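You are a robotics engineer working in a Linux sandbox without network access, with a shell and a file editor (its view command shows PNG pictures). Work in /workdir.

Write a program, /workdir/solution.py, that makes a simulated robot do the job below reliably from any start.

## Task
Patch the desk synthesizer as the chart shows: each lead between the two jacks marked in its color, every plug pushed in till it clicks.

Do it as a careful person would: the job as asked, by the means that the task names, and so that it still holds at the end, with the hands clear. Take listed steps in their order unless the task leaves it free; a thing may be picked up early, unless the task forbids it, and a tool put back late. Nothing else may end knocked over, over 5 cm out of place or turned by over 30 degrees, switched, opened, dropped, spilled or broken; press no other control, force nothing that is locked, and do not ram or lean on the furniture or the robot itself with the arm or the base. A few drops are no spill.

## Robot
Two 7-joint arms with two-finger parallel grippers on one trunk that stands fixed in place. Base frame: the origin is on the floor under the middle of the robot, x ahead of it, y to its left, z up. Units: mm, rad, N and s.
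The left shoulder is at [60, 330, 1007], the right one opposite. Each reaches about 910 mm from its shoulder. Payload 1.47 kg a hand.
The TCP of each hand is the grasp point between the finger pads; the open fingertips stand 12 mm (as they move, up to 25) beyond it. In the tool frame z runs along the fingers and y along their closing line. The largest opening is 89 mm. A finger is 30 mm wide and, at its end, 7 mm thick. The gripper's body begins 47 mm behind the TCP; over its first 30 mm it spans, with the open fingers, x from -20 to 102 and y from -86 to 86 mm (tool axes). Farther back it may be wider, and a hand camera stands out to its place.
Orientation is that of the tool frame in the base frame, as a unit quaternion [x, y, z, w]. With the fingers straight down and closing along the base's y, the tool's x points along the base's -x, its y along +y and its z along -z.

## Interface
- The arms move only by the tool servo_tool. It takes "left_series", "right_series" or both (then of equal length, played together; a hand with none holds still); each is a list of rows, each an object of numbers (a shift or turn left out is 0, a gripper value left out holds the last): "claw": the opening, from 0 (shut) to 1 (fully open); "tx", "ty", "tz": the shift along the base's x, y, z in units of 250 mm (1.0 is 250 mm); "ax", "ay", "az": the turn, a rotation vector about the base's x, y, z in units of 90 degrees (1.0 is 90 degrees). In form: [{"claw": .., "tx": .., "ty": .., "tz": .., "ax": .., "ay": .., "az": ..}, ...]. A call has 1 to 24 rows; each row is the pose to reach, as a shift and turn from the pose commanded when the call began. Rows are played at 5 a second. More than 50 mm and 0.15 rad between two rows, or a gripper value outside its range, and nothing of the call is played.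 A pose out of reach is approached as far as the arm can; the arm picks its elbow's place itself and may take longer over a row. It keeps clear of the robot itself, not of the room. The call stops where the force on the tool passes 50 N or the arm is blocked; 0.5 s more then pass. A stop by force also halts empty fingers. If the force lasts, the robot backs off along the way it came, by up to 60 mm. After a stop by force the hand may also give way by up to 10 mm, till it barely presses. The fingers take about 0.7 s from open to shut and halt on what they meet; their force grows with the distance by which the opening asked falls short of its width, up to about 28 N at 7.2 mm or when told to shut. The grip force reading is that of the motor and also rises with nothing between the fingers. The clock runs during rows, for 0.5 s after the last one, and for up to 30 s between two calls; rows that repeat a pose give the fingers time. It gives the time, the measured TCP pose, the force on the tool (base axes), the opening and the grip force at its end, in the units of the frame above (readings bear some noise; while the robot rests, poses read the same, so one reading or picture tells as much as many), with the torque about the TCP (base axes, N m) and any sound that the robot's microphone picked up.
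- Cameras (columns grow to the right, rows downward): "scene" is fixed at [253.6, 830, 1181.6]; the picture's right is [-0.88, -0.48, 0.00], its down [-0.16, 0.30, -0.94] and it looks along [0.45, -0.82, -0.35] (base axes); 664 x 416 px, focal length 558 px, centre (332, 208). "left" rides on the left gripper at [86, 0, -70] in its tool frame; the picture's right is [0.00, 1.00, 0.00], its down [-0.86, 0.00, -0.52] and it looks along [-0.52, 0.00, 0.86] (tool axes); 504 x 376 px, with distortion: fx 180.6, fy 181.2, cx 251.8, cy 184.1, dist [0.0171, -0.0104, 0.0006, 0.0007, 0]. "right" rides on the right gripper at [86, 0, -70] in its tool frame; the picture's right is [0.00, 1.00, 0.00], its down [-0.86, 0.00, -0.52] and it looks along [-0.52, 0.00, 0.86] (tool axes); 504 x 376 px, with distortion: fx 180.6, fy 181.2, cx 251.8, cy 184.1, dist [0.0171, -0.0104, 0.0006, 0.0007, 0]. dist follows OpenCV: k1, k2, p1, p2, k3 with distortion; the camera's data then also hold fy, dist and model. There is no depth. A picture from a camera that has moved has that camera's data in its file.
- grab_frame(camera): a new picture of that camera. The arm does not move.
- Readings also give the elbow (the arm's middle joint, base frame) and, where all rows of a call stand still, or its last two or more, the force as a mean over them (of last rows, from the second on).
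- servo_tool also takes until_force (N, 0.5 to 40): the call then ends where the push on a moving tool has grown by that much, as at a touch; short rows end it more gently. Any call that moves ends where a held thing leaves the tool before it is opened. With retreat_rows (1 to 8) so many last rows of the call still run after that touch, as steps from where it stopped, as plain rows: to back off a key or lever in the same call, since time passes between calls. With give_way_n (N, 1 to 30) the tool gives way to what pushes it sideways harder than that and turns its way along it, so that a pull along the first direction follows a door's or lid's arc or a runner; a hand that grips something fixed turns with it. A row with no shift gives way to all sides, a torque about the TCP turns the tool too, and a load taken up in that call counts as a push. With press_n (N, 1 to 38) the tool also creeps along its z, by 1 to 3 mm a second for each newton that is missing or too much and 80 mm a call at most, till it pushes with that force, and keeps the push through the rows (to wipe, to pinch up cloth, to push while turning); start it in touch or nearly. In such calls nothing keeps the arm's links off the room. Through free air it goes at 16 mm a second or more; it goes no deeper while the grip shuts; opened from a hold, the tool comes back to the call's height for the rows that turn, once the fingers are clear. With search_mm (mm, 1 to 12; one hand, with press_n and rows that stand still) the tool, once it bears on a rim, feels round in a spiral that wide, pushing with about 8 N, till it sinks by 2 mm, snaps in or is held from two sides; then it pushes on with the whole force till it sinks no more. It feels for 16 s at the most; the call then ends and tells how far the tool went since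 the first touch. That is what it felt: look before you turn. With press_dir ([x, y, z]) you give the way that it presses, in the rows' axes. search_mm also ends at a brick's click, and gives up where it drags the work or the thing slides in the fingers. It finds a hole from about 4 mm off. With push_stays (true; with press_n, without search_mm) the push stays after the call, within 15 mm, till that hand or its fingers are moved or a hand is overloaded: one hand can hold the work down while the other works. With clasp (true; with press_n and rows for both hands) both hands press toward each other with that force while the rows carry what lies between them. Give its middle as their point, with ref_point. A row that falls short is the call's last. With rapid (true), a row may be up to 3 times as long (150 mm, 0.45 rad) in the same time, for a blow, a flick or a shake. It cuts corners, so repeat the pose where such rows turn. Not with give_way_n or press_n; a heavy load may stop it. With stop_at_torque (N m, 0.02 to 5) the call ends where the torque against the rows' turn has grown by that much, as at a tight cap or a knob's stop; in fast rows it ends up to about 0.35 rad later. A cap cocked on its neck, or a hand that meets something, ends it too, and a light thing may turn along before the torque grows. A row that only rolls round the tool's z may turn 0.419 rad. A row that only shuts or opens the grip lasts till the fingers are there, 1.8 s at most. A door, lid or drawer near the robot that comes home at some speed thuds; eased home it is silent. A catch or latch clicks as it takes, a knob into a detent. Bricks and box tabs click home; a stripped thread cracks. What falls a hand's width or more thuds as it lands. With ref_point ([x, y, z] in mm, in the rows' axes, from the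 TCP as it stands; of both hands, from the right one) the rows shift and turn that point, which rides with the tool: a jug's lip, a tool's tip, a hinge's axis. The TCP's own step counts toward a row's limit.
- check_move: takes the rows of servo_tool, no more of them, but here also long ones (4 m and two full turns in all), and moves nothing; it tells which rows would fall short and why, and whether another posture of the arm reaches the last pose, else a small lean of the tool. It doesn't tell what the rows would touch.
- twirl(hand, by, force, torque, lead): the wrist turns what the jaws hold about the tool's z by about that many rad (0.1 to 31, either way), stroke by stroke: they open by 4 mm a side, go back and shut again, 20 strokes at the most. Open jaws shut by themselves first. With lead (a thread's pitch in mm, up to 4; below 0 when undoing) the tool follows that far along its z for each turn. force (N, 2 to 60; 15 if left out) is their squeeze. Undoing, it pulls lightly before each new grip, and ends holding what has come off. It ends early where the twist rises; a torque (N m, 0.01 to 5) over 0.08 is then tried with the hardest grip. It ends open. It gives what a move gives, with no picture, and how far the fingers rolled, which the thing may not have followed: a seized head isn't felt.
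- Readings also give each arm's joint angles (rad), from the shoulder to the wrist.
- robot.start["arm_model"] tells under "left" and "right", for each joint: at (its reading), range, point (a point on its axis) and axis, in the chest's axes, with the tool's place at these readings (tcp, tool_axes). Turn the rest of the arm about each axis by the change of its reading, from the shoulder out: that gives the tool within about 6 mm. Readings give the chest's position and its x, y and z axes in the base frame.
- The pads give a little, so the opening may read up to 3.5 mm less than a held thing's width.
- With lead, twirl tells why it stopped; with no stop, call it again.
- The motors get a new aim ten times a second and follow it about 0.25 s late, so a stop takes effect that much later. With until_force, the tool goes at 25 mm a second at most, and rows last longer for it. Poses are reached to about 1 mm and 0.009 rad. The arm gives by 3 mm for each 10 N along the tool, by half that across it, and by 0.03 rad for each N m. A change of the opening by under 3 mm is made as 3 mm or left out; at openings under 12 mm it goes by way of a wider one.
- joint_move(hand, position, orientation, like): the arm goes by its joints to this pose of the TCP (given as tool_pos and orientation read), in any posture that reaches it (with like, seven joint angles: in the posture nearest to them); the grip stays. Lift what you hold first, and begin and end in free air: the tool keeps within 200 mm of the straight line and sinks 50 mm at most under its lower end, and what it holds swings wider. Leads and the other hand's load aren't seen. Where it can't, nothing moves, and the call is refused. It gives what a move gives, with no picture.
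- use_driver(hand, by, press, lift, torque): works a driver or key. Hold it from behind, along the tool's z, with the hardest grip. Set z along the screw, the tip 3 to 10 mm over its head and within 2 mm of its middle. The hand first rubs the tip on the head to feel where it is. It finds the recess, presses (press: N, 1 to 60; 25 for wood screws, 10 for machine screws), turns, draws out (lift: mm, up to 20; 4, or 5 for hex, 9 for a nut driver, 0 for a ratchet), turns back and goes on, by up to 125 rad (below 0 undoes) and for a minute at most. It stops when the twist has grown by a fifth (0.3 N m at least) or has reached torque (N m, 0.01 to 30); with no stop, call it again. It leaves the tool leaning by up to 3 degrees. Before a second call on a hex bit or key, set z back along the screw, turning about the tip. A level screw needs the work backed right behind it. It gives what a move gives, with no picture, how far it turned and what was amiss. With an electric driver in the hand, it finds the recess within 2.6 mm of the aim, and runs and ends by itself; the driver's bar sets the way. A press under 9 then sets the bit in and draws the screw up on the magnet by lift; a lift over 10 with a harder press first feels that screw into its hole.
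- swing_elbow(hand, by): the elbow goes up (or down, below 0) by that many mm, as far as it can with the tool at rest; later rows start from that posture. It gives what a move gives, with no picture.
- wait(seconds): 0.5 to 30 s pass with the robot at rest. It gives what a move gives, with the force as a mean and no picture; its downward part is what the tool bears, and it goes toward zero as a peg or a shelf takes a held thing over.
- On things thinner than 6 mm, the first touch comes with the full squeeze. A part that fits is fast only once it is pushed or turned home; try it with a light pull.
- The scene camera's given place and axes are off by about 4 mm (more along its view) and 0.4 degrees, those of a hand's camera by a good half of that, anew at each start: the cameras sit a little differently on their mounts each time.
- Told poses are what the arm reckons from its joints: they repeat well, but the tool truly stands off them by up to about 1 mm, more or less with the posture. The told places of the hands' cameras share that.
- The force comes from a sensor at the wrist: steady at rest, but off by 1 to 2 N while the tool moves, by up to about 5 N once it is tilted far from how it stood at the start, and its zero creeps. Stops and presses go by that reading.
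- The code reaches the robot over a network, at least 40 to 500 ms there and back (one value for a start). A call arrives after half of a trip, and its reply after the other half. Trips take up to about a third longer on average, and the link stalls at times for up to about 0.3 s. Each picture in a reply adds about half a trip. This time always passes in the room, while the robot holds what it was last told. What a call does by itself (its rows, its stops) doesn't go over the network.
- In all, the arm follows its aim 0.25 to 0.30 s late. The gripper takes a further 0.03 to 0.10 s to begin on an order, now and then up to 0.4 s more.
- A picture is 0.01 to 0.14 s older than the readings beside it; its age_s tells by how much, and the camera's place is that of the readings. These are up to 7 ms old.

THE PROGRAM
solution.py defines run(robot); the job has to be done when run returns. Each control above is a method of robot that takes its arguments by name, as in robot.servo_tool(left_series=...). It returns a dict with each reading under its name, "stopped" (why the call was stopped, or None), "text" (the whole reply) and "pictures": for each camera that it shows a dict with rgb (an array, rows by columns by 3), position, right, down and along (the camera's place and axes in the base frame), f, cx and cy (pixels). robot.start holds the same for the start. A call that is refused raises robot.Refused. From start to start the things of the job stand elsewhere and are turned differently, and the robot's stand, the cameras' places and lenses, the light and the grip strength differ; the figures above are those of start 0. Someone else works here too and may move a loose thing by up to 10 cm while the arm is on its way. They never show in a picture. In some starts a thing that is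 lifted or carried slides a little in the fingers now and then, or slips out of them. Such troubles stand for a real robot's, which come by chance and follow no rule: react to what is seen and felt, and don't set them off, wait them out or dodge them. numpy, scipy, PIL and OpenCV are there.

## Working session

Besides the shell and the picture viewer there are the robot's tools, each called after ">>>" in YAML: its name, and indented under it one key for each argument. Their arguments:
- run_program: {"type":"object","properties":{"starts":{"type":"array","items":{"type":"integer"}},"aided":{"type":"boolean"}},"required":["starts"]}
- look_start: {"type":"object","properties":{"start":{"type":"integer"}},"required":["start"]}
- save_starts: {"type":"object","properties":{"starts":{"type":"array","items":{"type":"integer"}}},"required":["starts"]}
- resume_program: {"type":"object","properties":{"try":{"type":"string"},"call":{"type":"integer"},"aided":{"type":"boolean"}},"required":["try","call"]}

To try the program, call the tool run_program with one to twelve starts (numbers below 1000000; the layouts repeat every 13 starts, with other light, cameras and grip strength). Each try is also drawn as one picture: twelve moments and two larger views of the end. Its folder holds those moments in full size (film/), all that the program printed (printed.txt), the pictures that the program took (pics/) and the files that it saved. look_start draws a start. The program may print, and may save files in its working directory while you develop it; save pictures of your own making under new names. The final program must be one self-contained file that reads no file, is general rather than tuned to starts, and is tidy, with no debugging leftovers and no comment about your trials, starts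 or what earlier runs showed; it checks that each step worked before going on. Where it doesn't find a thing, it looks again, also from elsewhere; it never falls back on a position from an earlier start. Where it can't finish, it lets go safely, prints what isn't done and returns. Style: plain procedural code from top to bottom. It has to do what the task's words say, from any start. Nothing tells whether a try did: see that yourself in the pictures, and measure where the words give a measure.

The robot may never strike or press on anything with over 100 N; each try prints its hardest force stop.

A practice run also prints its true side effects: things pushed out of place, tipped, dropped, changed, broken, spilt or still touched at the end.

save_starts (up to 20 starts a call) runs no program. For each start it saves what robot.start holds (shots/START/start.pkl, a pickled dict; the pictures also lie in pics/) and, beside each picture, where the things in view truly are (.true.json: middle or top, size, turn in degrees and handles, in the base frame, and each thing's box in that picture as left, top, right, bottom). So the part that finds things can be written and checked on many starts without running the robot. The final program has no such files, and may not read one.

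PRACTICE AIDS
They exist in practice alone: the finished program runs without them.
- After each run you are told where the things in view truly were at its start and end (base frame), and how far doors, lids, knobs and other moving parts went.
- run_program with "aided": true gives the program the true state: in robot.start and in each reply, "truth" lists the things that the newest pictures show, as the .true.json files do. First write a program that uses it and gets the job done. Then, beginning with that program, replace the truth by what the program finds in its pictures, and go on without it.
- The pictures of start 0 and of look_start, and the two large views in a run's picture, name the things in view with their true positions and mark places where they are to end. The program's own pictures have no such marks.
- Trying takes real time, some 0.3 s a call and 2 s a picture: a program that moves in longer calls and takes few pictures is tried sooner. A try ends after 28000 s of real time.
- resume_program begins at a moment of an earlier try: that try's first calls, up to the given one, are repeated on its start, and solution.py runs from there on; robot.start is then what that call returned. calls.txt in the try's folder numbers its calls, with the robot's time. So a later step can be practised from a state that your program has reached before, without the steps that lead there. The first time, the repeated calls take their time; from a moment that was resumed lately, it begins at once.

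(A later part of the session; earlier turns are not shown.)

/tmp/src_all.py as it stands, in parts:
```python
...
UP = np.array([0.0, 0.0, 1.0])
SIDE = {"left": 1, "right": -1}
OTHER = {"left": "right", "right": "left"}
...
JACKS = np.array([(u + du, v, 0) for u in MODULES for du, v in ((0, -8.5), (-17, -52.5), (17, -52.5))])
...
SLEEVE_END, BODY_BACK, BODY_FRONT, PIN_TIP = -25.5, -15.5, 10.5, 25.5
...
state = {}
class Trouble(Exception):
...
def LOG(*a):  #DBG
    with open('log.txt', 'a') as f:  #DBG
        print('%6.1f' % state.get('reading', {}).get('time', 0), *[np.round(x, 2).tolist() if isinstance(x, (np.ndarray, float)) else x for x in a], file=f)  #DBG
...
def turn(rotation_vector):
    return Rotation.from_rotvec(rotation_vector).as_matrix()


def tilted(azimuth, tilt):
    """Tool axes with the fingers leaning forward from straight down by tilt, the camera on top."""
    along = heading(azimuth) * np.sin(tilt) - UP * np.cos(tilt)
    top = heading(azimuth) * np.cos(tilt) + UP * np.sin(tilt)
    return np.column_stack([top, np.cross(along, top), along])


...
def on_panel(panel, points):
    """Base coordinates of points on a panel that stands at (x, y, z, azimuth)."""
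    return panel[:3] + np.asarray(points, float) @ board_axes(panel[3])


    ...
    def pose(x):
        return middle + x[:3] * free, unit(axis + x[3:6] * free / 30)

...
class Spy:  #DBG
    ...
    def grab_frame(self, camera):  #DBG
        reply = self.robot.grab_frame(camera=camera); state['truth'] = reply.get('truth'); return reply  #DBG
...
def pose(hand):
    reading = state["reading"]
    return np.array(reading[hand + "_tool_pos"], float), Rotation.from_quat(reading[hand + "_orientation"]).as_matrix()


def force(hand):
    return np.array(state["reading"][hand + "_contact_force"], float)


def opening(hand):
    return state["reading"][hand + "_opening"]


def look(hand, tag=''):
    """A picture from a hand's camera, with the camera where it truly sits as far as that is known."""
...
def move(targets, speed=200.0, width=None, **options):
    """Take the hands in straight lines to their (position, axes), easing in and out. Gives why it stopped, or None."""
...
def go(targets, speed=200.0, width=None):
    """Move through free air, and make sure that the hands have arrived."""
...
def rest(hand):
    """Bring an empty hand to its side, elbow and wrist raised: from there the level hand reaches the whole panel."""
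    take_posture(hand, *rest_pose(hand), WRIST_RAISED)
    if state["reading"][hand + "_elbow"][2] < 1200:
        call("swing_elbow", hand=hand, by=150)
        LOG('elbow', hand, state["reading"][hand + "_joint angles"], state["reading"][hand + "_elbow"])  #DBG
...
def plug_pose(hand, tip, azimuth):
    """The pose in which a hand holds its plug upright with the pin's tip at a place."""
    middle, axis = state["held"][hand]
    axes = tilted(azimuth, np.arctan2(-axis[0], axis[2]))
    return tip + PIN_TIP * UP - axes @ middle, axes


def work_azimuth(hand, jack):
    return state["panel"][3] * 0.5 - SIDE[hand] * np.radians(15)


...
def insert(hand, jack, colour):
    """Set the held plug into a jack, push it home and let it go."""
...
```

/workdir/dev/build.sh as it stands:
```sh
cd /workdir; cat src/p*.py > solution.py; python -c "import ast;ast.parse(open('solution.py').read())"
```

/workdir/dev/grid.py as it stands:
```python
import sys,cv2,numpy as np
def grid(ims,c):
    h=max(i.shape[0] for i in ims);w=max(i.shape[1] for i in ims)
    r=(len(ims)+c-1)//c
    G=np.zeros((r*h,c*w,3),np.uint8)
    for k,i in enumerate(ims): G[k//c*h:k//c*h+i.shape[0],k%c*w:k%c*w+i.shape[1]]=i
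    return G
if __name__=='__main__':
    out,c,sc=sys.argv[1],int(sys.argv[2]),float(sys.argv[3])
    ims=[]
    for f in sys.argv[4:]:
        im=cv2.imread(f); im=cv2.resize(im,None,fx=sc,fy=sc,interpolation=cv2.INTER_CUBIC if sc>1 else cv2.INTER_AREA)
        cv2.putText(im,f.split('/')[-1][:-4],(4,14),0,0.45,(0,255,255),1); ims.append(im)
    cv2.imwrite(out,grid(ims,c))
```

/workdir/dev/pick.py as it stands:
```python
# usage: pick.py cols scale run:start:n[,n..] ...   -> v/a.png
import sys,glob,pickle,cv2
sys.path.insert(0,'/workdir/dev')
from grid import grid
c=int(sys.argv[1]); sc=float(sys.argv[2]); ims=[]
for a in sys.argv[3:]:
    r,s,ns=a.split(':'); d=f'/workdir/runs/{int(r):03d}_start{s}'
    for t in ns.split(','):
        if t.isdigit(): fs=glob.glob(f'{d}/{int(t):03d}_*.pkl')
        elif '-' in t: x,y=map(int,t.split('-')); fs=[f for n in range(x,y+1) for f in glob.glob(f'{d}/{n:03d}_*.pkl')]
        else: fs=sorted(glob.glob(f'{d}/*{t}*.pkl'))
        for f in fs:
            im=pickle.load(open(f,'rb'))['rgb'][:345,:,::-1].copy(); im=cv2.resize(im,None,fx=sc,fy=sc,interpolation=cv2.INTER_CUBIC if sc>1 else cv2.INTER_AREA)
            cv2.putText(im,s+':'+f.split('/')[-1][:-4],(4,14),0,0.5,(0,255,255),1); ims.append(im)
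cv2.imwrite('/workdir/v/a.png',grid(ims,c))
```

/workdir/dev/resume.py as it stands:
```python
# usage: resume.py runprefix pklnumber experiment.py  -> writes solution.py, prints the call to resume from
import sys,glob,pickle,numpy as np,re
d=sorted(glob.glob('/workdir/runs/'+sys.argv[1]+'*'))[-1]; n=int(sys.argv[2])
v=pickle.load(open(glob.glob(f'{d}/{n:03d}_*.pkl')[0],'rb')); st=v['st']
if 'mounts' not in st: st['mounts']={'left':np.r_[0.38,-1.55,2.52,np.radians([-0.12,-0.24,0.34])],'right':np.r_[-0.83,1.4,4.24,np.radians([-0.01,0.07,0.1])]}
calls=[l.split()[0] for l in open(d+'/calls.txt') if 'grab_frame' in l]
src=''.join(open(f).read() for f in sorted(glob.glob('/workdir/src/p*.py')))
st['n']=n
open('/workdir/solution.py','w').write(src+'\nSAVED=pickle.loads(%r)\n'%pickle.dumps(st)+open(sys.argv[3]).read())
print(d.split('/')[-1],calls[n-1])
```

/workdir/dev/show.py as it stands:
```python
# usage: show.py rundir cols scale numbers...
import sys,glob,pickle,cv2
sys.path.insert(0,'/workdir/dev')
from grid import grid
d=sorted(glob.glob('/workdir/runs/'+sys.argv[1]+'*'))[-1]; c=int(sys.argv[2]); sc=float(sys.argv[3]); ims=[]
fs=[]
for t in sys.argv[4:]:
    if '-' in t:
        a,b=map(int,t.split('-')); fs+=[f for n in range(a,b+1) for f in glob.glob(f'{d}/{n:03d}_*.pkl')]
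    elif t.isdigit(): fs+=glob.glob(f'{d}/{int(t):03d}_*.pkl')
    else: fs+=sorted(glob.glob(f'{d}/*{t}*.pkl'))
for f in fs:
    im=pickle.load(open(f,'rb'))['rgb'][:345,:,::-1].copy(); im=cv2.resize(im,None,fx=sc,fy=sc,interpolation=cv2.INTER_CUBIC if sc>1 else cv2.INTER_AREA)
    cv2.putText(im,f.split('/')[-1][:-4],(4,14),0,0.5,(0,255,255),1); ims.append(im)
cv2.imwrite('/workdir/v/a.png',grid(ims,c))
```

View /workdir/v/a.png

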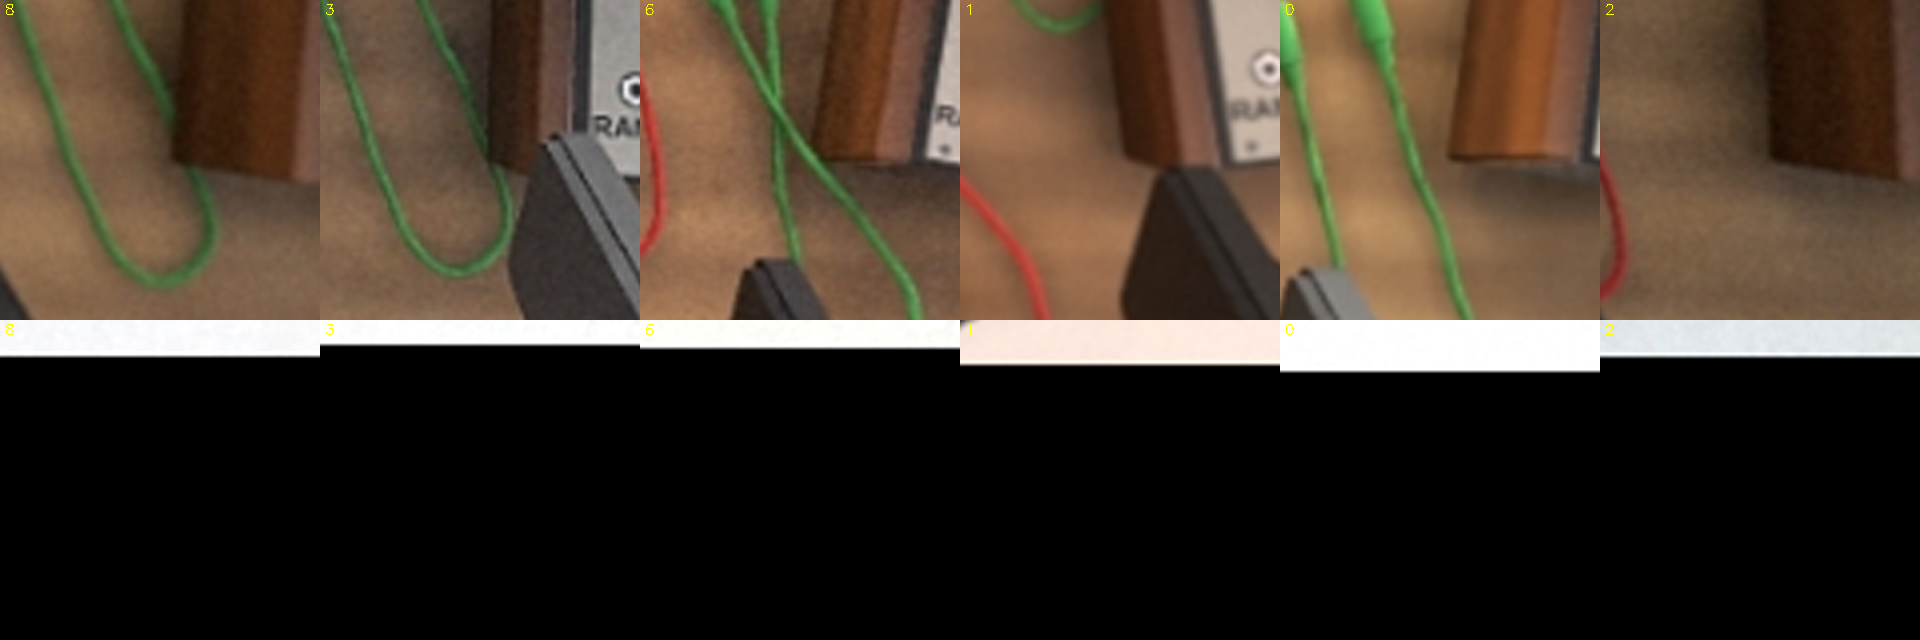

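```bash
cd /workdir && cat > dev/x2.py <<'E'
def run(robot):
    state.update(SAVED,robot=Spy(robot),reading=robot.start)
    p,R=pose('left')
    for z in range(30,400,30):
        move({'left':(p+[-15,0,z],R)})
        LOG(z,force('left'),opening('left'))
        if z%60==0:
            v=look('right','lift%d'%z); LOG([t['centre'] for t in v['truth'] if t['name'] in('blue plug','green plug')])
    look('left','end')
E
python dev/resume.py 025_start8 34 dev/x2.py
```

```text
025_start8 133
```

>>> resume_program:
  try: "025_start8"
  call: 136
  aided: true

```text
start 8: the program ran to its end; ended at 217 s after 20 calls; force stops 0; side effects: sy green lead is still touched; picture: runs/026_start8/film.png
truly, at the start (base frame, mm): red patch lead middle [768.0, 152.0, 743.0]; red plug middle [827.0, 146.0, 746.0], turned -56.0 degrees; red plug middle [849.0, 112.0, 746.0], turned -56.0 degrees; blue patch lead middle [737.0, -472.0, 744.0]; blue plug middle [840.0, -512.0, 746.0], turned -123.0 degrees; blue plug middle [804.0, -553.0, 746.0], turned -125.0 degrees; green patch lead middle [630.0, 118.0, 743.0]; green plug middle [721.0, 174.0, 746.0], turned -69.0 degrees; green plug middle [735.0, 137.0, 746.0], turned -69.0 degrees; yellow patch lead middle [644.0, -336.0, 743.0]; yellow plug middle [751.0, -330.0, 746.0], turned -97.0 degrees; yellow plug middle [746.0, -369.0, 746.0], turned -97.0 degrees; orange patch lead middle [756.0, 347.0, 743.0]; orange plug middle [855.0, 306.0, 746.0], turned -124.0 degrees; orange plug middle [833.0, 272.0, 746.0], turned -124.0 degrees; purple patch lead middle [706.0, -440.0, 743.0]
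truly, at the end (base frame, mm): red patch lead middle [768.0, 152.0, 743.0]; red plug middle [827.0, 146.0, 746.0], turned -56.0 degrees; red plug middle [849.0, 112.0, 746.0], turned -56.0 degrees; blue patch lead middle [708.0, -7.0, 888.0]; blue plug middle [735.0, 37.0, 808.0], turned 40.0 degrees; blue plug middle [677.0, 2.0, 808.0], turned 177.0 degrees; green patch lead middle [633.0, 146.0, 1008.0]; green plug middle [673.0, 166.0, 1082.0], turned -109.0 degrees; green plug middle [643.0, 148.0, 837.0], turned 157.0 degrees; yellow patch lead middle [644.0, -336.0, 743.0]; yellow plug middle [751.0, -330.0, 746.0], turned -97.0 degrees; yellow plug middle [746.0, -369.0, 746.0], turned -97.0 degrees; orange patch lead middle [756.0, 347.0, 743.0]; orange plug middle [855.0, 306.0, 746.0], turned -124.0 degrees; orange plug middle [833.0, 272.0, 746.0], turned -124.0 degrees; purple patch lead middle [688.0, -451.0, 743.0]
```

```bash
cd /workdir; grep -v look runs/026_start8/log.txt | cut -c1-170; python dev/pick.py 4 0.9 26:8:lift120,lift180,lift240,lift300
```

```text
 200.4 30 [0.1, 0.0, -0.4] 3.2
 201.7 60 [0.5, -0.2, -0.6] 3.2
 201.7 [[683.0, 34.0, 808.0], [632.0, -10.0, 808.0], [697.0, 175.0, 776.0], [737.0, 132.0, 746.0]]
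 203.1 90 [0.5, -0.3, -0.1] 3.2
 204.4 120 [0.1, -0.4, -0.9] 3.2
 204.4 [[683.0, 34.0, 808.0], [632.0, -10.0, 808.0], [692.0, 174.0, 830.0], [738.0, 130.0, 746.0]]
 205.8 150 [-0.2, -1.8, -5.0] 3.2
 207.1 180 [-0.3, -0.7, -3.1] 2.8
 207.1 [[698.0, 36.0, 808.0], [645.0, -6.0, 808.0], [693.0, 171.0, 889.0], [738.0, 124.0, 747.0]]
 208.5 210 [0.0, -1.4, -7.4] 2.4
 209.8 240 [0.6, -1.3, -6.2] 2.4
 209.8 [[725.0, 37.0, 808.0], [668.0, 0.0, 808.0], [696.0, 172.0, 954.0], [731.0, 101.0, 749.0]]
 211.2 270 [-0.3, 0.4, 1.6] 2.0
 212.2 300 [0.3, 0.0, -0.3] 2.4
 212.2 [[735.0, 37.0, 808.0], [677.0, 2.0, 808.0], [671.0, 167.0, 983.0], [616.0, 174.0, 756.0]]
 213.7 330 [0.4, 0.3, 0.2] 2.0
 214.9 360 [0.2, -0.1, -0.6] 2.0
 214.9 [[735.0, 37.0, 808.0], [677.0, 2.0, 808.0], [672.0, 166.0, 1052.0], [639.0, 151.0, 807.0]]
 216.4 390 [0.1, 0.2, 0.3] 2.4
```

View /workdir/v/a.png

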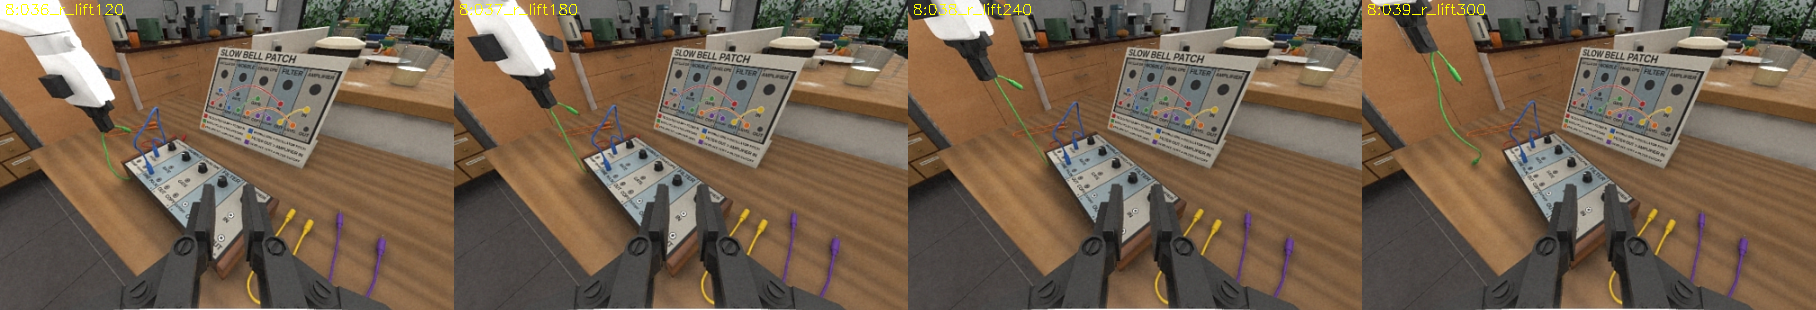

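```bash
cd /workdir && cat > dev/x2.py <<'E'
def run(robot):
    state.update(SAVED,robot=Spy(robot),reading=robot.start)
    p,R=pose('left')
    move({'left':(p+[0,0,35],R)})
    for y in range(30,250,30):
        move({'left':(p+[0,y,35],R)})
        LOG(y,force('left'),opening('left'))
        if y%60==0:
            v=look('right','lift%d'%y); LOG([t['centre'] for t in v['truth'] if t['name'] in('blue plug','green plug')])
    for z in range(100,400,90):
        move({'left':(p+[0,240,z],R)})
        LOG(z,force('left'),opening('left'))
    v=look('right','end'); LOG([t['centre'] for t in v['truth'] if t['name'] in('blue plug','green plug')])
E
python dev/resume.py 025_start8 34 dev/x2.py
```

```text
025_start8 133
```

>>> resume_program:
  try: "025_start8"
  call: 136
  aided: true

```text
start 8: the program ran to its end; ended at 218 s after 18 calls; force stops 0; side effects: sy green lead is still touched; picture: runs/027_start8/film.png
truly, at the start (base frame, mm): red patch lead middle [768.0, 152.0, 743.0]; red plug middle [827.0, 146.0, 746.0], turned -56.0 degrees; red plug middle [849.0, 112.0, 746.0], turned -56.0 degrees; blue patch lead middle [737.0, -472.0, 744.0]; blue plug middle [840.0, -512.0, 746.0], turned -123.0 degrees; blue plug middle [804.0, -553.0, 746.0], turned -125.0 degrees; green patch lead middle [630.0, 118.0, 743.0]; green plug middle [721.0, 174.0, 746.0], turned -69.0 degrees; green plug middle [735.0, 137.0, 746.0], turned -69.0 degrees; yellow patch lead middle [644.0, -336.0, 743.0]; yellow plug middle [751.0, -330.0, 746.0], turned -97.0 degrees; yellow plug middle [746.0, -369.0, 746.0], turned -97.0 degrees; orange patch lead middle [756.0, 347.0, 743.0]; orange plug middle [855.0, 306.0, 746.0], turned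 -124.0 degrees; orange plug middle [833.0, 272.0, 746.0], turned -124.0 degrees; purple patch lead middle [706.0, -440.0, 743.0]
truly, at the end (base frame, mm): red patch lead middle [768.0, 152.0, 743.0]; red plug middle [827.0, 146.0, 746.0], turned -56.0 degrees; red plug middle [849.0, 112.0, 746.0], turned -56.0 degrees; blue patch lead middle [664.0, -14.0, 888.0]; blue plug middle [683.0, 34.0, 808.0], turned 50.0 degrees; blue plug middle [632.0, -10.0, 808.0], turned -173.0 degrees; green patch lead middle [626.0, 367.0, 1013.0]; green plug middle [703.0, 416.0, 1076.0], turned -121.0 degrees; green plug middle [638.0, 356.0, 842.0], turned -155.0 degrees; yellow patch lead middle [644.0, -336.0, 743.0]; yellow plug middle [751.0, -330.0, 746.0], turned -97.0 degrees; yellow plug middle [746.0, -369.0, 746.0], turned -97.0 degrees; orange patch lead middle [774.0, 368.0, 743.0]; orange plug middle [856.0, 305.0, 746.0], turned -138.0 degrees; orange plug middle [831.0, 274.0, 746.0], turned -139.0 degrees; purple patch lead middle [688.0, -451.0, 743.0]
```

```bash
cd /workdir; grep -v look runs/027_start8/log.txt | cut -c1-170; python dev/pick.py 4 0.9 25:2:table_yellow,near_yellow,126,127 25:3:31,32 25:4:123,124 25:2:49,50 25:6:031,032
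```

```text
 201.8 30 [0.0, -0.3, -0.4] 3.2
 203.1 60 [0.1, -0.4, 0.1] 3.2
 203.1 [[683.0, 34.0, 808.0], [632.0, -10.0, 808.0], [713.0, 234.0, 754.0], [735.0, 136.0, 746.0]]
 204.5 90 [0.0, -1.9, -0.8] 3.2
 205.8 120 [-0.1, -3.5, -1.0] 3.2
 205.8 [[683.0, 34.0, 808.0], [632.0, -10.0, 808.0], [715.0, 288.0, 754.0], [736.0, 135.0, 746.0]]
 207.2 150 [0.2, 0.0, -0.4] 3.2
 208.6 180 [0.3, -0.1, -0.3] 3.2
 208.6 [[683.0, 34.0, 808.0], [632.0, -10.0, 808.0], [718.0, 338.0, 754.0], [737.0, 139.0, 746.0]]
 210.0 210 [0.4, -0.2, -0.2] 3.2
 211.2 240 [0.4, -0.3, -0.1] 3.2
 211.2 [[683.0, 34.0, 808.0], [632.0, -10.0, 808.0], [715.0, 383.0, 755.0], [726.0, 173.0, 746.0]]
 213.0 100 [0.3, 0.0, -0.6] 3.2
 214.7 190 [0.3, 0.0, -0.2] 3.2
 216.5 280 [0.1, 0.3, -0.2] 3.2
 218.1 370 [0.4, 0.4, -0.5] 3.2
 218.1 [[683.0, 34.0, 808.0], [632.0, -10.0, 808.0], [703.0, 416.0, 1076.0], [638.0, 354.0, 842.0]]
```

View /workdir/v/a.png

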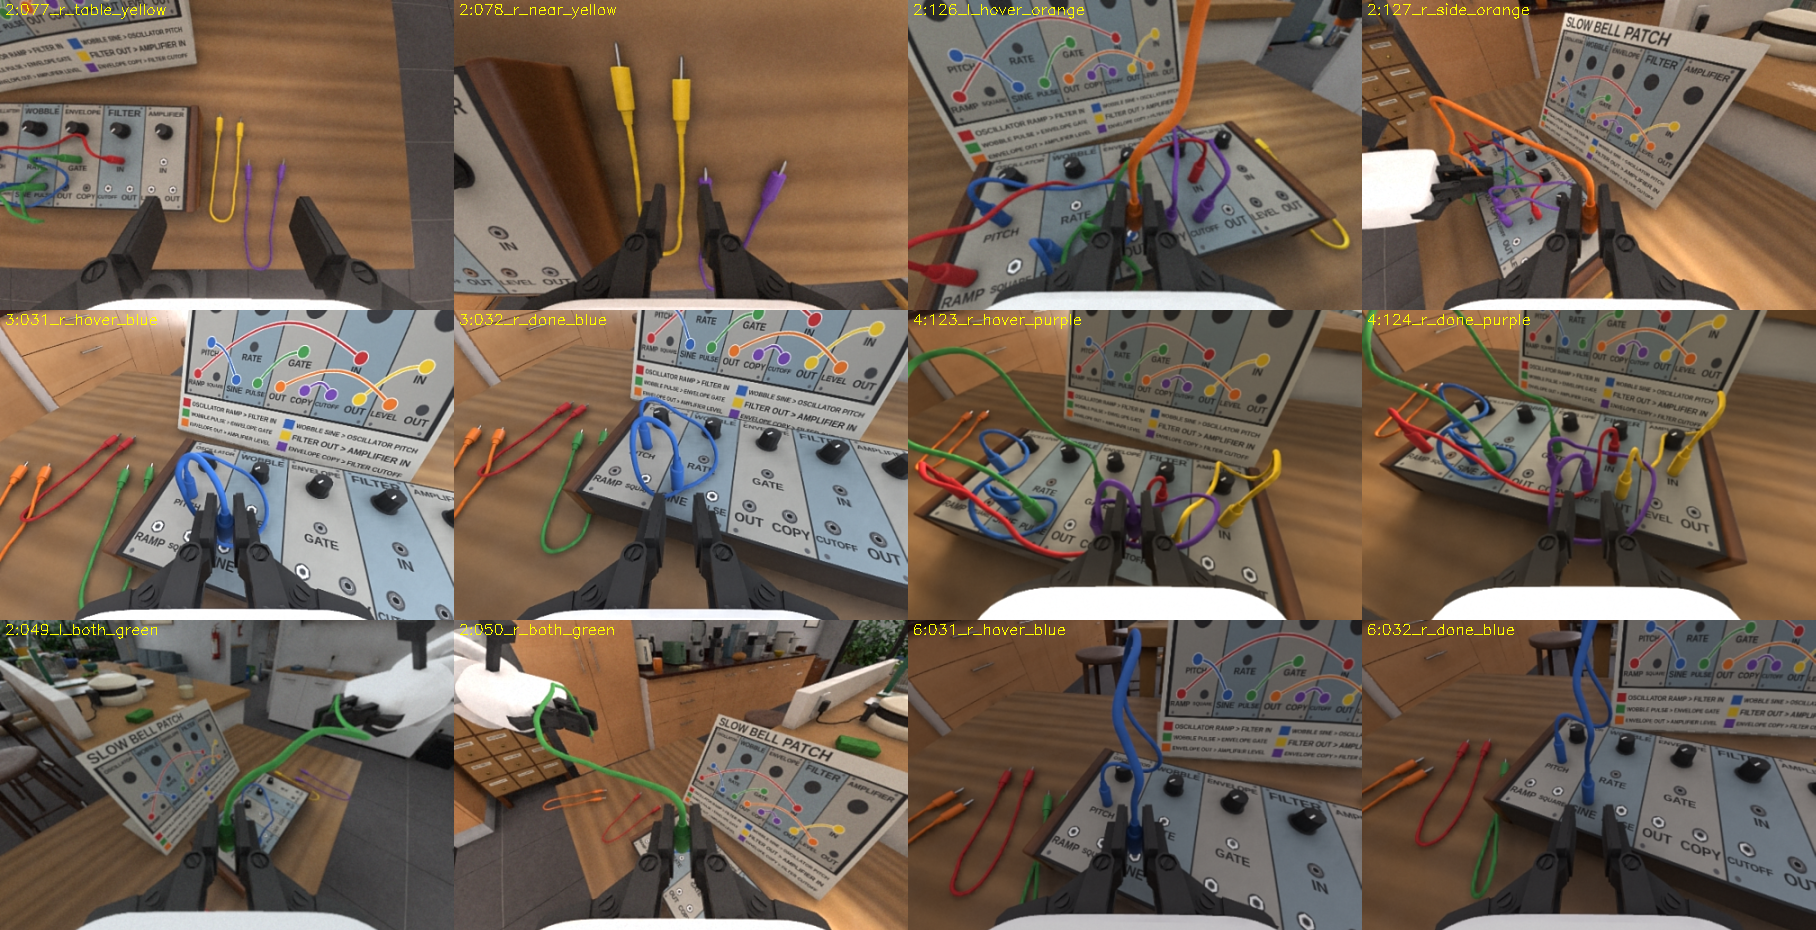

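```bash
cd /workdir && cat > dev/x2.py <<'E'
def scene(tag):
    p=state['robot'].grab_frame(camera='scene')['pictures']['scene']; state['n']+=1
    pickle.dump(dict(rgb=cv2.resize(p['rgb'][:345,60:564],(504,345))),open('%03d_s_%s.pkl'%(state['n'],tag),'wb'))
def bow_pose(hand, sleeve, spread, lean):
    middle, axis = state["held"][hand]
    normal = np.array([np.cos(lean), 0, -np.sin(lean)])
    axes = turn(SIDE[hand] * spread * normal) @ tilted(0, np.arctan2(-axis[0], axis[2]))
    return sleeve - axes @ (middle + SLEEVE_END * axis), axes
def run(robot):
    state.update(SAVED,robot=robot,reading=robot.start)
    hand,other,colour,jacks='right','left','blue',(0,4); side=SIDE[hand]
    middle = np.array([620.0, 0.0, 1080.0]); lean=np.radians(50)
    for rise,d,spread in ((60,130,40),(30,135,70),(0,148,90)):
        half = d * np.array([0, side * np.cos(np.radians(rise)), -np.sin(np.radians(rise))])
        go({hand: bow_pose(hand,middle + half, np.radians(spread),lean), other: bow_pose(other,middle - half,np.radians(spread),lean)}, speed=150)
    LOG([state["reading"][h + "_joint angles"] for h in SIDE], force('left'), force('right'))
    f0=force('right')-force('left')
    while d<175:
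        d+=2; move({h:bow_pose(h,middle+[0,d*SIDE[h],0],np.pi/2,lean) for h in SIDE})
        t=(force('right')-force('left')-f0)[1]/2; LOG('pull',2*d,t)
        if t>0.8: break
    look('left','taut'); look('right','taut'); scene('taut')
    for th in (25,50,75):
        t=np.radians(th); dd=(d-2)*np.sin(t)/t
        go({h:bow_pose(h,middle+[0,dd*SIDE[h],-th],np.pi/2-t,lean) for h in SIDE},speed=150)
    look('left','bow'); look('right','bow'); scene('bow')
    jack_of = dict(zip(SIDE, jacks))
    first = min(SIDE, key=lambda h: -JACKS[jack_of[h], 1]); second = OTHER[first]
    near, far = JACKS[jack_of[first]], JACKS[jack_of[second]]
    for height in (150, 55):
        waiting = on_panel(state["panel"], [near[0] - 190 * SIDE[second], -90, height])
        go({first: plug_pose(first, on_panel(state["panel"], near + height * UP), work_azimuth(first, jack_of[first])),
            second: plug_pose(second, waiting, -SIDE[second] * 0.4)}, speed=150)
    insert(first, jack_of[first], colour)
    rest(first)
    go({second: plug_pose(second, on_panel(state["panel"], [far[0], -90, 50]), work_azimuth(second, jack_of[second]))}, speed=150)
    insert(second, jack_of[second], colour)
    rest(second)
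    look('left','end'); look('right','end')
E
python dev/resume.py 023 29 dev/x2.py
```

```text
023_start0 78
```

>>> resume_program:
  try: "023_start0"
  call: 78

```text
start 0: the program ran to its end; ended at 194 s after 66 calls; force stops 0; side effects: none; picture: runs/028_start0/film.png
truly, at the start (base frame, mm): red patch lead middle [697.0, 275.0, 743.0]; red plug middle [804.0, 279.0, 746.0], turned -99.0 degrees; red plug middle [798.0, 239.0, 746.0], turned -99.0 degrees; blue patch lead middle [739.0, -392.0, 743.0]; blue plug middle [829.0, -352.0, 746.0], turned -70.0 degrees; green patch lead middle [617.0, 174.0, 743.0]; green plug middle [713.0, 221.0, 746.0], turned -75.0 degrees; green plug middle [723.0, 182.0, 746.0], turned -75.0 degrees; yellow patch lead middle [617.0, -297.0, 743.0]; yellow plug middle [722.0, -319.0, 746.0], turned -91.0 degrees; orange patch lead middle [613.0, 339.0, 743.0]; orange plug middle [705.0, 393.0, 746.0], turned -70.0 degrees; orange plug middle [719.0, 356.0, 746.0], turned -70.0 degrees; purple patch lead middle [570.0, -378.0, 743.0]; purple plug middle [677.0, -369.0, 746.0], turned -96.0 degrees; purple plug middle [673.0, -409.0, 746.0], turned -96.0 degrees
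truly, at the end (base frame, mm): red patch lead middle [697.0, 275.0, 743.0]; red plug middle [804.0, 279.0, 746.0], turned -99.0 degrees; red plug middle [798.0, 239.0, 746.0], turned -99.0 degrees; blue patch lead middle [715.0, 31.0, 823.0]; blue plug middle [674.0, 43.0, 808.0], turned -29.0 degrees; blue plug middle [726.0, 85.0, 808.0], turned -131.0 degrees; green patch lead middle [617.0, 174.0, 743.0]; green plug middle [713.0, 221.0, 746.0], turned -75.0 degrees; green plug middle [723.0, 182.0, 746.0], turned -75.0 degrees; yellow patch lead middle [617.0, -297.0, 743.0]; yellow plug middle [722.0, -319.0, 746.0], turned -91.0 degrees; orange patch lead middle [613.0, 339.0, 743.0]; orange plug middle [705.0, 393.0, 746.0], turned -70.0 degrees; orange plug middle [719.0, 356.0, 746.0], turned -70.0 degrees; purple patch lead middle [567.0, -379.0, 743.0]; purple plug middle [677.0, -369.0, 746.0], turned -96.0 degrees
```

```bash
cd /workdir; grep -E "^ *[0-9.]+ \[\[|short|pull|down|search" runs/028_start0/log.txt | cut -c1-200; python dev/show.py 028 4 0.9 30-46
```

```text
 124.0 [[1.864, -1.077, -1.365, 2.089, -0.995, 0.572, -1.004], [0.201, 0.311, -0.271, 1.538, -2.194, -0.864, 0.841]] [0.2, -0.3, 0.0] [0.2, 0.9, -0.1]
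 125.0 pull 300 -0.15
 126.0 pull 304 0.05
 127.1 pull 308 0.0
 128.1 pull 312 0.15
 129.1 pull 316 0.35
 130.2 pull 320 0.6
 131.2 pull 324 0.75
 132.2 pull 328 1.9
 150.9 down [-0.01, -0.45, 9.4] [-1.0, 0.1, 3.5]
 175.7 down [-0.02, 0.14, 13.45] [0.1, -0.7, 0.2]
 178.8 search [-1.02, -0.86, 6.15] [0.7, -0.3, 0.7] 
```

View /workdir/v/a.png

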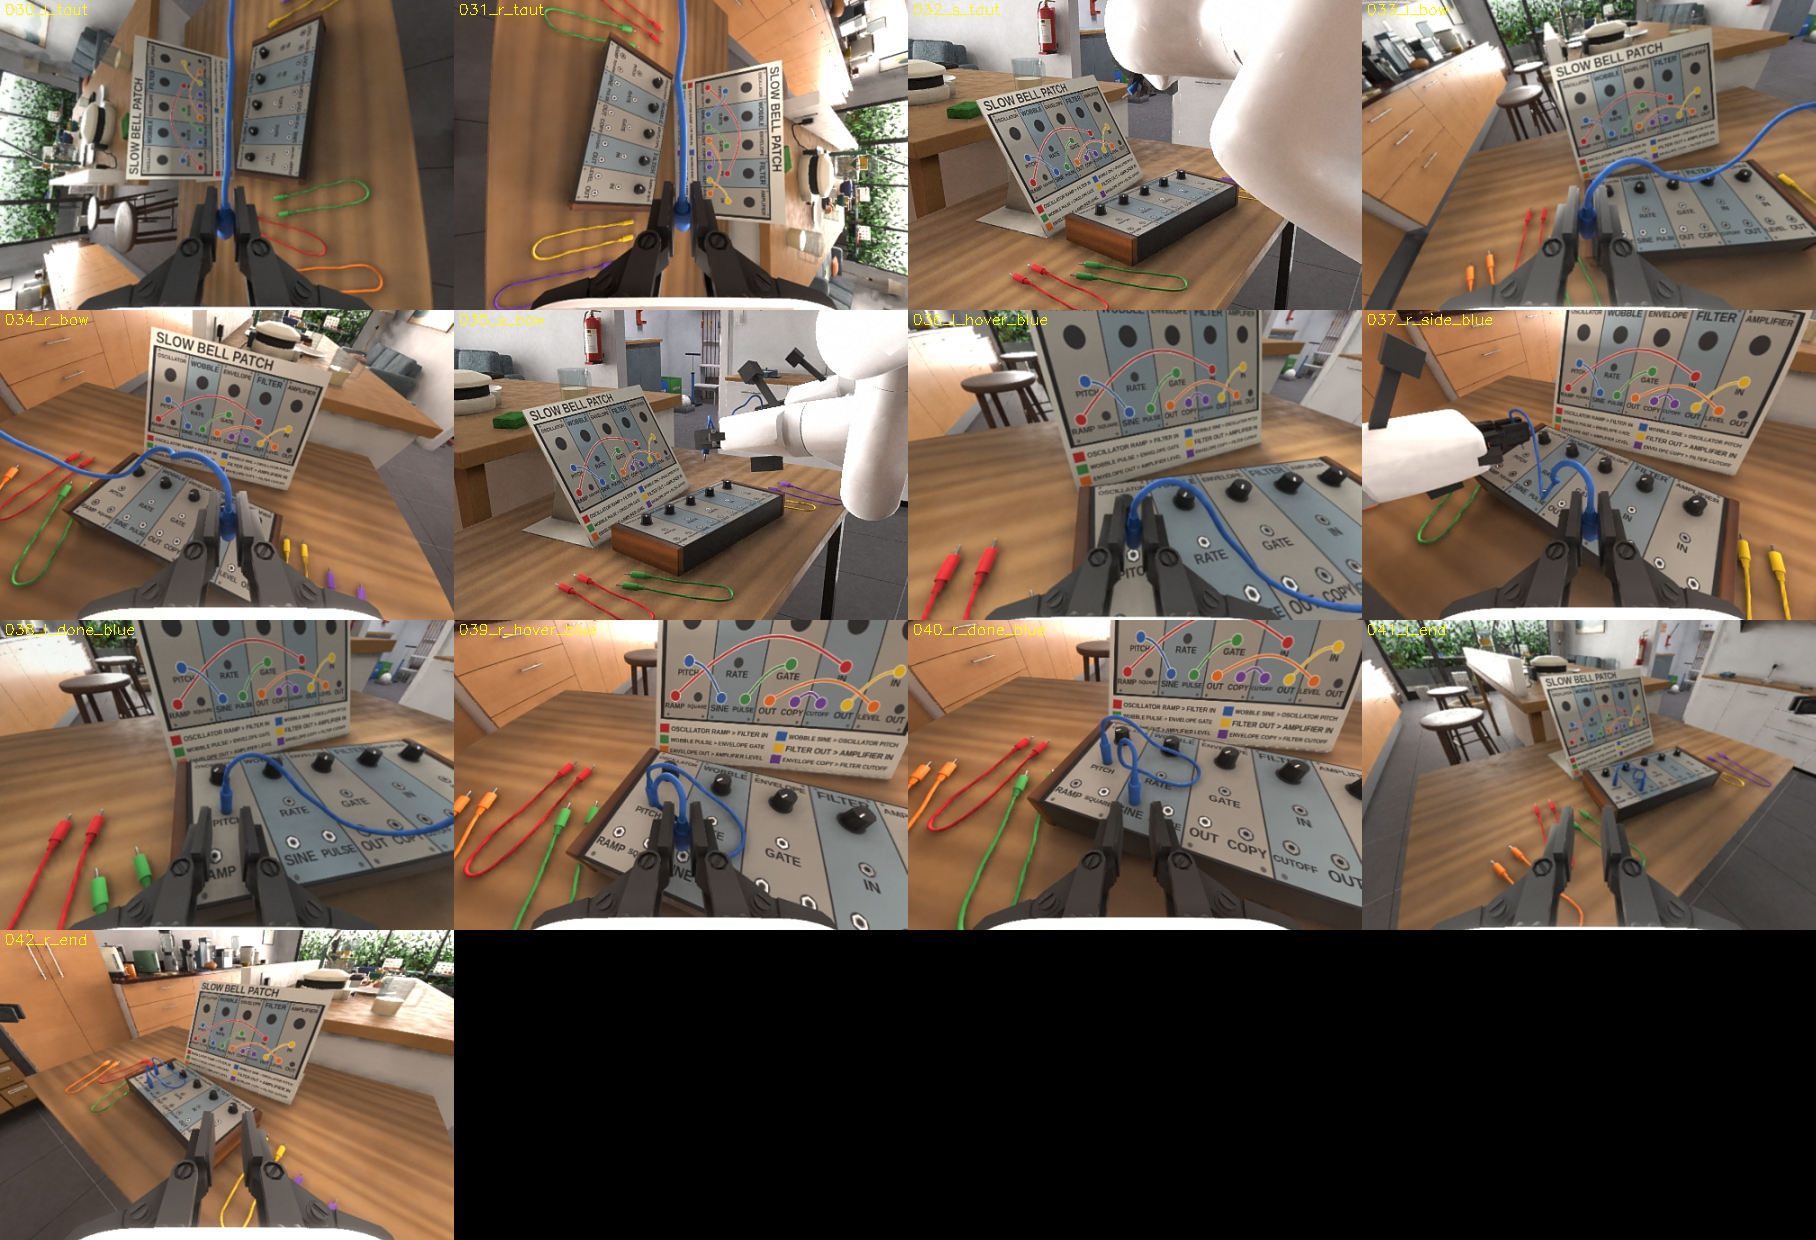

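```bash
cd /workdir && sh dev/build.sh && wc -l src/*.py solution.py && cat src/p0_head.py src/p1_cam.py
```

```text
   93 src/p0_head.py
   71 src/p1_cam.py
  127 src/p2_panel.py
  137 src/p3_plug.py
  117 src/p4_move.py
  266 src/p5_job.py
  811 solution.py
 1622 total
"""Patch the desk synthesizer as its chart shows.

The hand cameras find the panel and read the chart. Each lead is lifted by one plug, so that
the other plug hangs pin down, and both plugs are taken from the air, one by each hand. Each
hand then sets its plug over its jack and pushes it in till it clicks.
Lengths are in mm, forces in N and angles in rad, in the base frame.
"""
import itertools

import cv2
import numpy as np
from scipy.optimize import least_squares
from scipy.spatial.transform import Rotation
import pickle, time  #DBG

UP = np.array([0.0, 0.0, 1.0])
SIDE = {"left": 1, "right": -1}
OTHER = {"left": "right", "right": "left"}

# The panel, from its middle: to the right, to the back, up. Each module has a back jack and two front jacks.
MODULES = 68.0 * np.arange(-2, 3)
JACKS = np.array([(u + du, v, 0) for u in MODULES for du, v in ((0, -8.5), (-17, -52.5), (17, -52.5))])
SCREWS = np.array([(u + du, v, -0.6) for u in MODULES for du in (-27, 27) for v in (-78.5, 78.5)])
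KNOBS = np.array([(u, 41, 0) for u in MODULES])
MARKS = np.vstack([JACKS, SCREWS])
TABLE_HEIGHT = 740.0
PANEL_RISE = 56.7
CHART_SCALE, CHART_LEAN, CHART_RISE = 1.15, np.radians(30), 152.5

# A plug along its axis, from its middle: the end of its sleeve, both ends of its body and its pin's tip.
SLEEVE_END, BODY_BACK, BODY_FRONT, PIN_TIP = -25.5, -15.5, 10.5, 25.5
BODY_RADIUS = 6.0

# How far the fingers lean forward from straight down: to lift a lead, to insert a plug and to look around.
LIFT_TILT, WORK_TILT, LEVEL_TILT = np.radians([45, 72, 80])

# Hue (degrees) of each lead's colour, and how far from it the hue may lie.
HUES = {"red": (357, 13), "orange": (27, 15), "yellow": (56, 18), "green": (118, 35), "blue": (219, 20), "purple": (279, 25)}

state = {}


class Trouble(Exception):
    """A step did not work."""


def LOG(*a):  #DBG
    with open('log.txt', 'a') as f:  #DBG
        print('%6.1f' % state.get('reading', {}).get('time', 0), *[np.round(x, 2).tolist() if isinstance(x, (np.ndarray, float)) else x for x in a], file=f)  #DBG
#DBG
#DBG
# ---------------------------------------------------------------- geometry

def unit(vector):
    return vector / np.linalg.norm(vector, axis=-1, keepdims=True)


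def heading(azimuth):
    return np.array([np.cos(azimuth), np.sin(azimuth), 0.0])


def turn(rotation_vector):
    return Rotation.from_rotvec(rotation_vector).as_matrix()


def tilted(azimuth, tilt):
    """Tool axes with the fingers leaning forward from straight down by tilt, the camera on top."""
    along = heading(azimuth) * np.sin(tilt) - UP * np.cos(tilt)
    top = heading(azimuth) * np.cos(tilt) + UP * np.sin(tilt)
    return np.column_stack([top, np.cross(along, top), along])


def board_axes(azimuth, rise=0.0):
    """Rows: to the right, to the back and out of a board whose back is raised by the angle rise."""
    right = heading(azimuth - np.pi / 2)
    back = heading(azimuth) * np.cos(rise) + UP * np.sin(rise)
    return np.array([right, back, np.cross(right, back)])


def on_panel(panel, points):
    """Base coordinates of points on a panel that stands at (x, y, z, azimuth)."""
    return panel[:3] + np.asarray(points, float) @ board_axes(panel[3])


def on_chart(chart, points):
    """Base coordinates of panel points as drawn on a chart at (x, y, z, azimuth, lean)."""
    return chart[:3] + CHART_SCALE * points @ board_axes(chart[3], np.pi / 2 - chart[4])


def grid(*ranges):
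    return np.stack(np.meshgrid(*ranges, indexing="ij"), -1).reshape(-1, len(ranges)).astype(float)


# ---------------------------------------------------------------- pictures

def remounted(view, error):
    """The view with its camera shifted and turned by a mounting error (six numbers, camera axes)."""
    return dict(view, position=view["position"] + error[:3] @ view["axes"], axes=turn(error[3:]) @ view["axes"])


def project(view, points):
    seen = (points - view["position"]) @ view["axes"].T
    depth = np.maximum(seen[..., 2], 1e-3)
    x, y = seen[..., 0] / depth, seen[..., 1] / depth
    k1, k2, p1, p2, _ = view["dist"]
    r2 = np.minimum(x * x + y * y, 3.6)
    radial = 1 + k1 * r2 + k2 * r2 * r2
    column = view["cx"] + view["f"] * (x * radial + 2 * p1 * x * y + p2 * (r2 + 2 * x * x))
    row = view["cy"] + view["fy"] * (y * radial + 2 * p2 * x * y + p1 * (r2 + 2 * y * y))
    return np.stack([column, row], -1)


def rays(view, pixels):
    lens = np.array([[view["f"], 0, view["cx"]], [0, view["fy"], view["cy"]], [0, 0, 1]])
    flat = cv2.undistortPoints(pixels.reshape(-1, 1, 2).astype(float), lens, np.array(view["dist"], float))[:, 0]
    return unit(np.column_stack([flat, np.ones(len(flat))]) @ view["axes"])


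def sample(image, view, points):
    """The image's values where the points show in the view, and 0 outside it."""
    pixels = np.clip(project(view, points), -9, 9999).astype(np.float32).reshape(-1, 2)
    padded = np.resize(pixels, (-(-len(pixels) // 1024), 1024, 2))
    values = cv2.remap(image, padded, None, cv2.INTER_LINEAR)
    return values.reshape(-1, *image.shape[2:])[:len(pixels)].reshape(*points.shape[:-1], *image.shape[2:])


def hsv(view):
    return cv2.split(cv2.cvtColor(view["rgb"].astype(np.float32) / 255, cv2.COLOR_RGB2HSV))


def ramp(value, start, end):
    return np.clip((value - start) / (end - start), 0, 1)


def sharpened(view):
    """The view with thin lines set off more strongly from their ground, so that far cables keep their colour."""
    ground = cv2.medianBlur(view["rgb"], 9).astype(np.float32)
    return dict(view, rgb=np.clip(ground + 1.8 * (cv2.GaussianBlur(view["rgb"].astype(np.float32), (0, 0), 0.5) - ground), 0, 255))


def colour_map(view, colour):
    """For each pixel, from 0 to 1, how well it matches a lead's colour."""
    hue, saturation, value = hsv(view)
    middle, width = HUES[colour]
    off = abs((hue - middle + 180) % 360 - 180)
    match = ramp(off, width + 2, width - 2) * ramp(value, 0.08, 0.16)
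    if colour == "yellow":
        return match * ramp(hue, 35, 43) * ramp(saturation, 0.18, 0.28)
    if colour != "orange":
        palest = 0.42 if colour == "red" else 0.22
        return match * ramp(saturation, palest, palest + 0.18)
    # Orange shares its hue with wood, but is brighter or more saturated than the wood around it.
    wood = match * (saturation > 0.28) * (saturation < 0.64) + np.float32(1e-6)

    def around(image):
        return (cv2.blur(image * wood, (71, 71)) + 0.05 * np.mean(image * wood)) / (cv2.blur(wood, (71, 71)) + 0.05 * wood.mean())

    red, green, _ = cv2.split(view["rgb"].astype(np.float32) + 5)
    brighter = np.log(np.maximum(red / around(red), green / around(green)))
    excess = 0.9 * ramp(brighter, 0.1, 0.3) + np.clip(saturation - around(saturation) - 0.07, 0, 1) / 0.15
    glare = (value > 0.98) & (saturation < 0.62) & (abs(hue - 42) < 8)
    return np.maximum(match, glare) * np.clip(excess + np.minimum(brighter, 0), 0, 1) * ramp(saturation, 0.26, 0.36)
```

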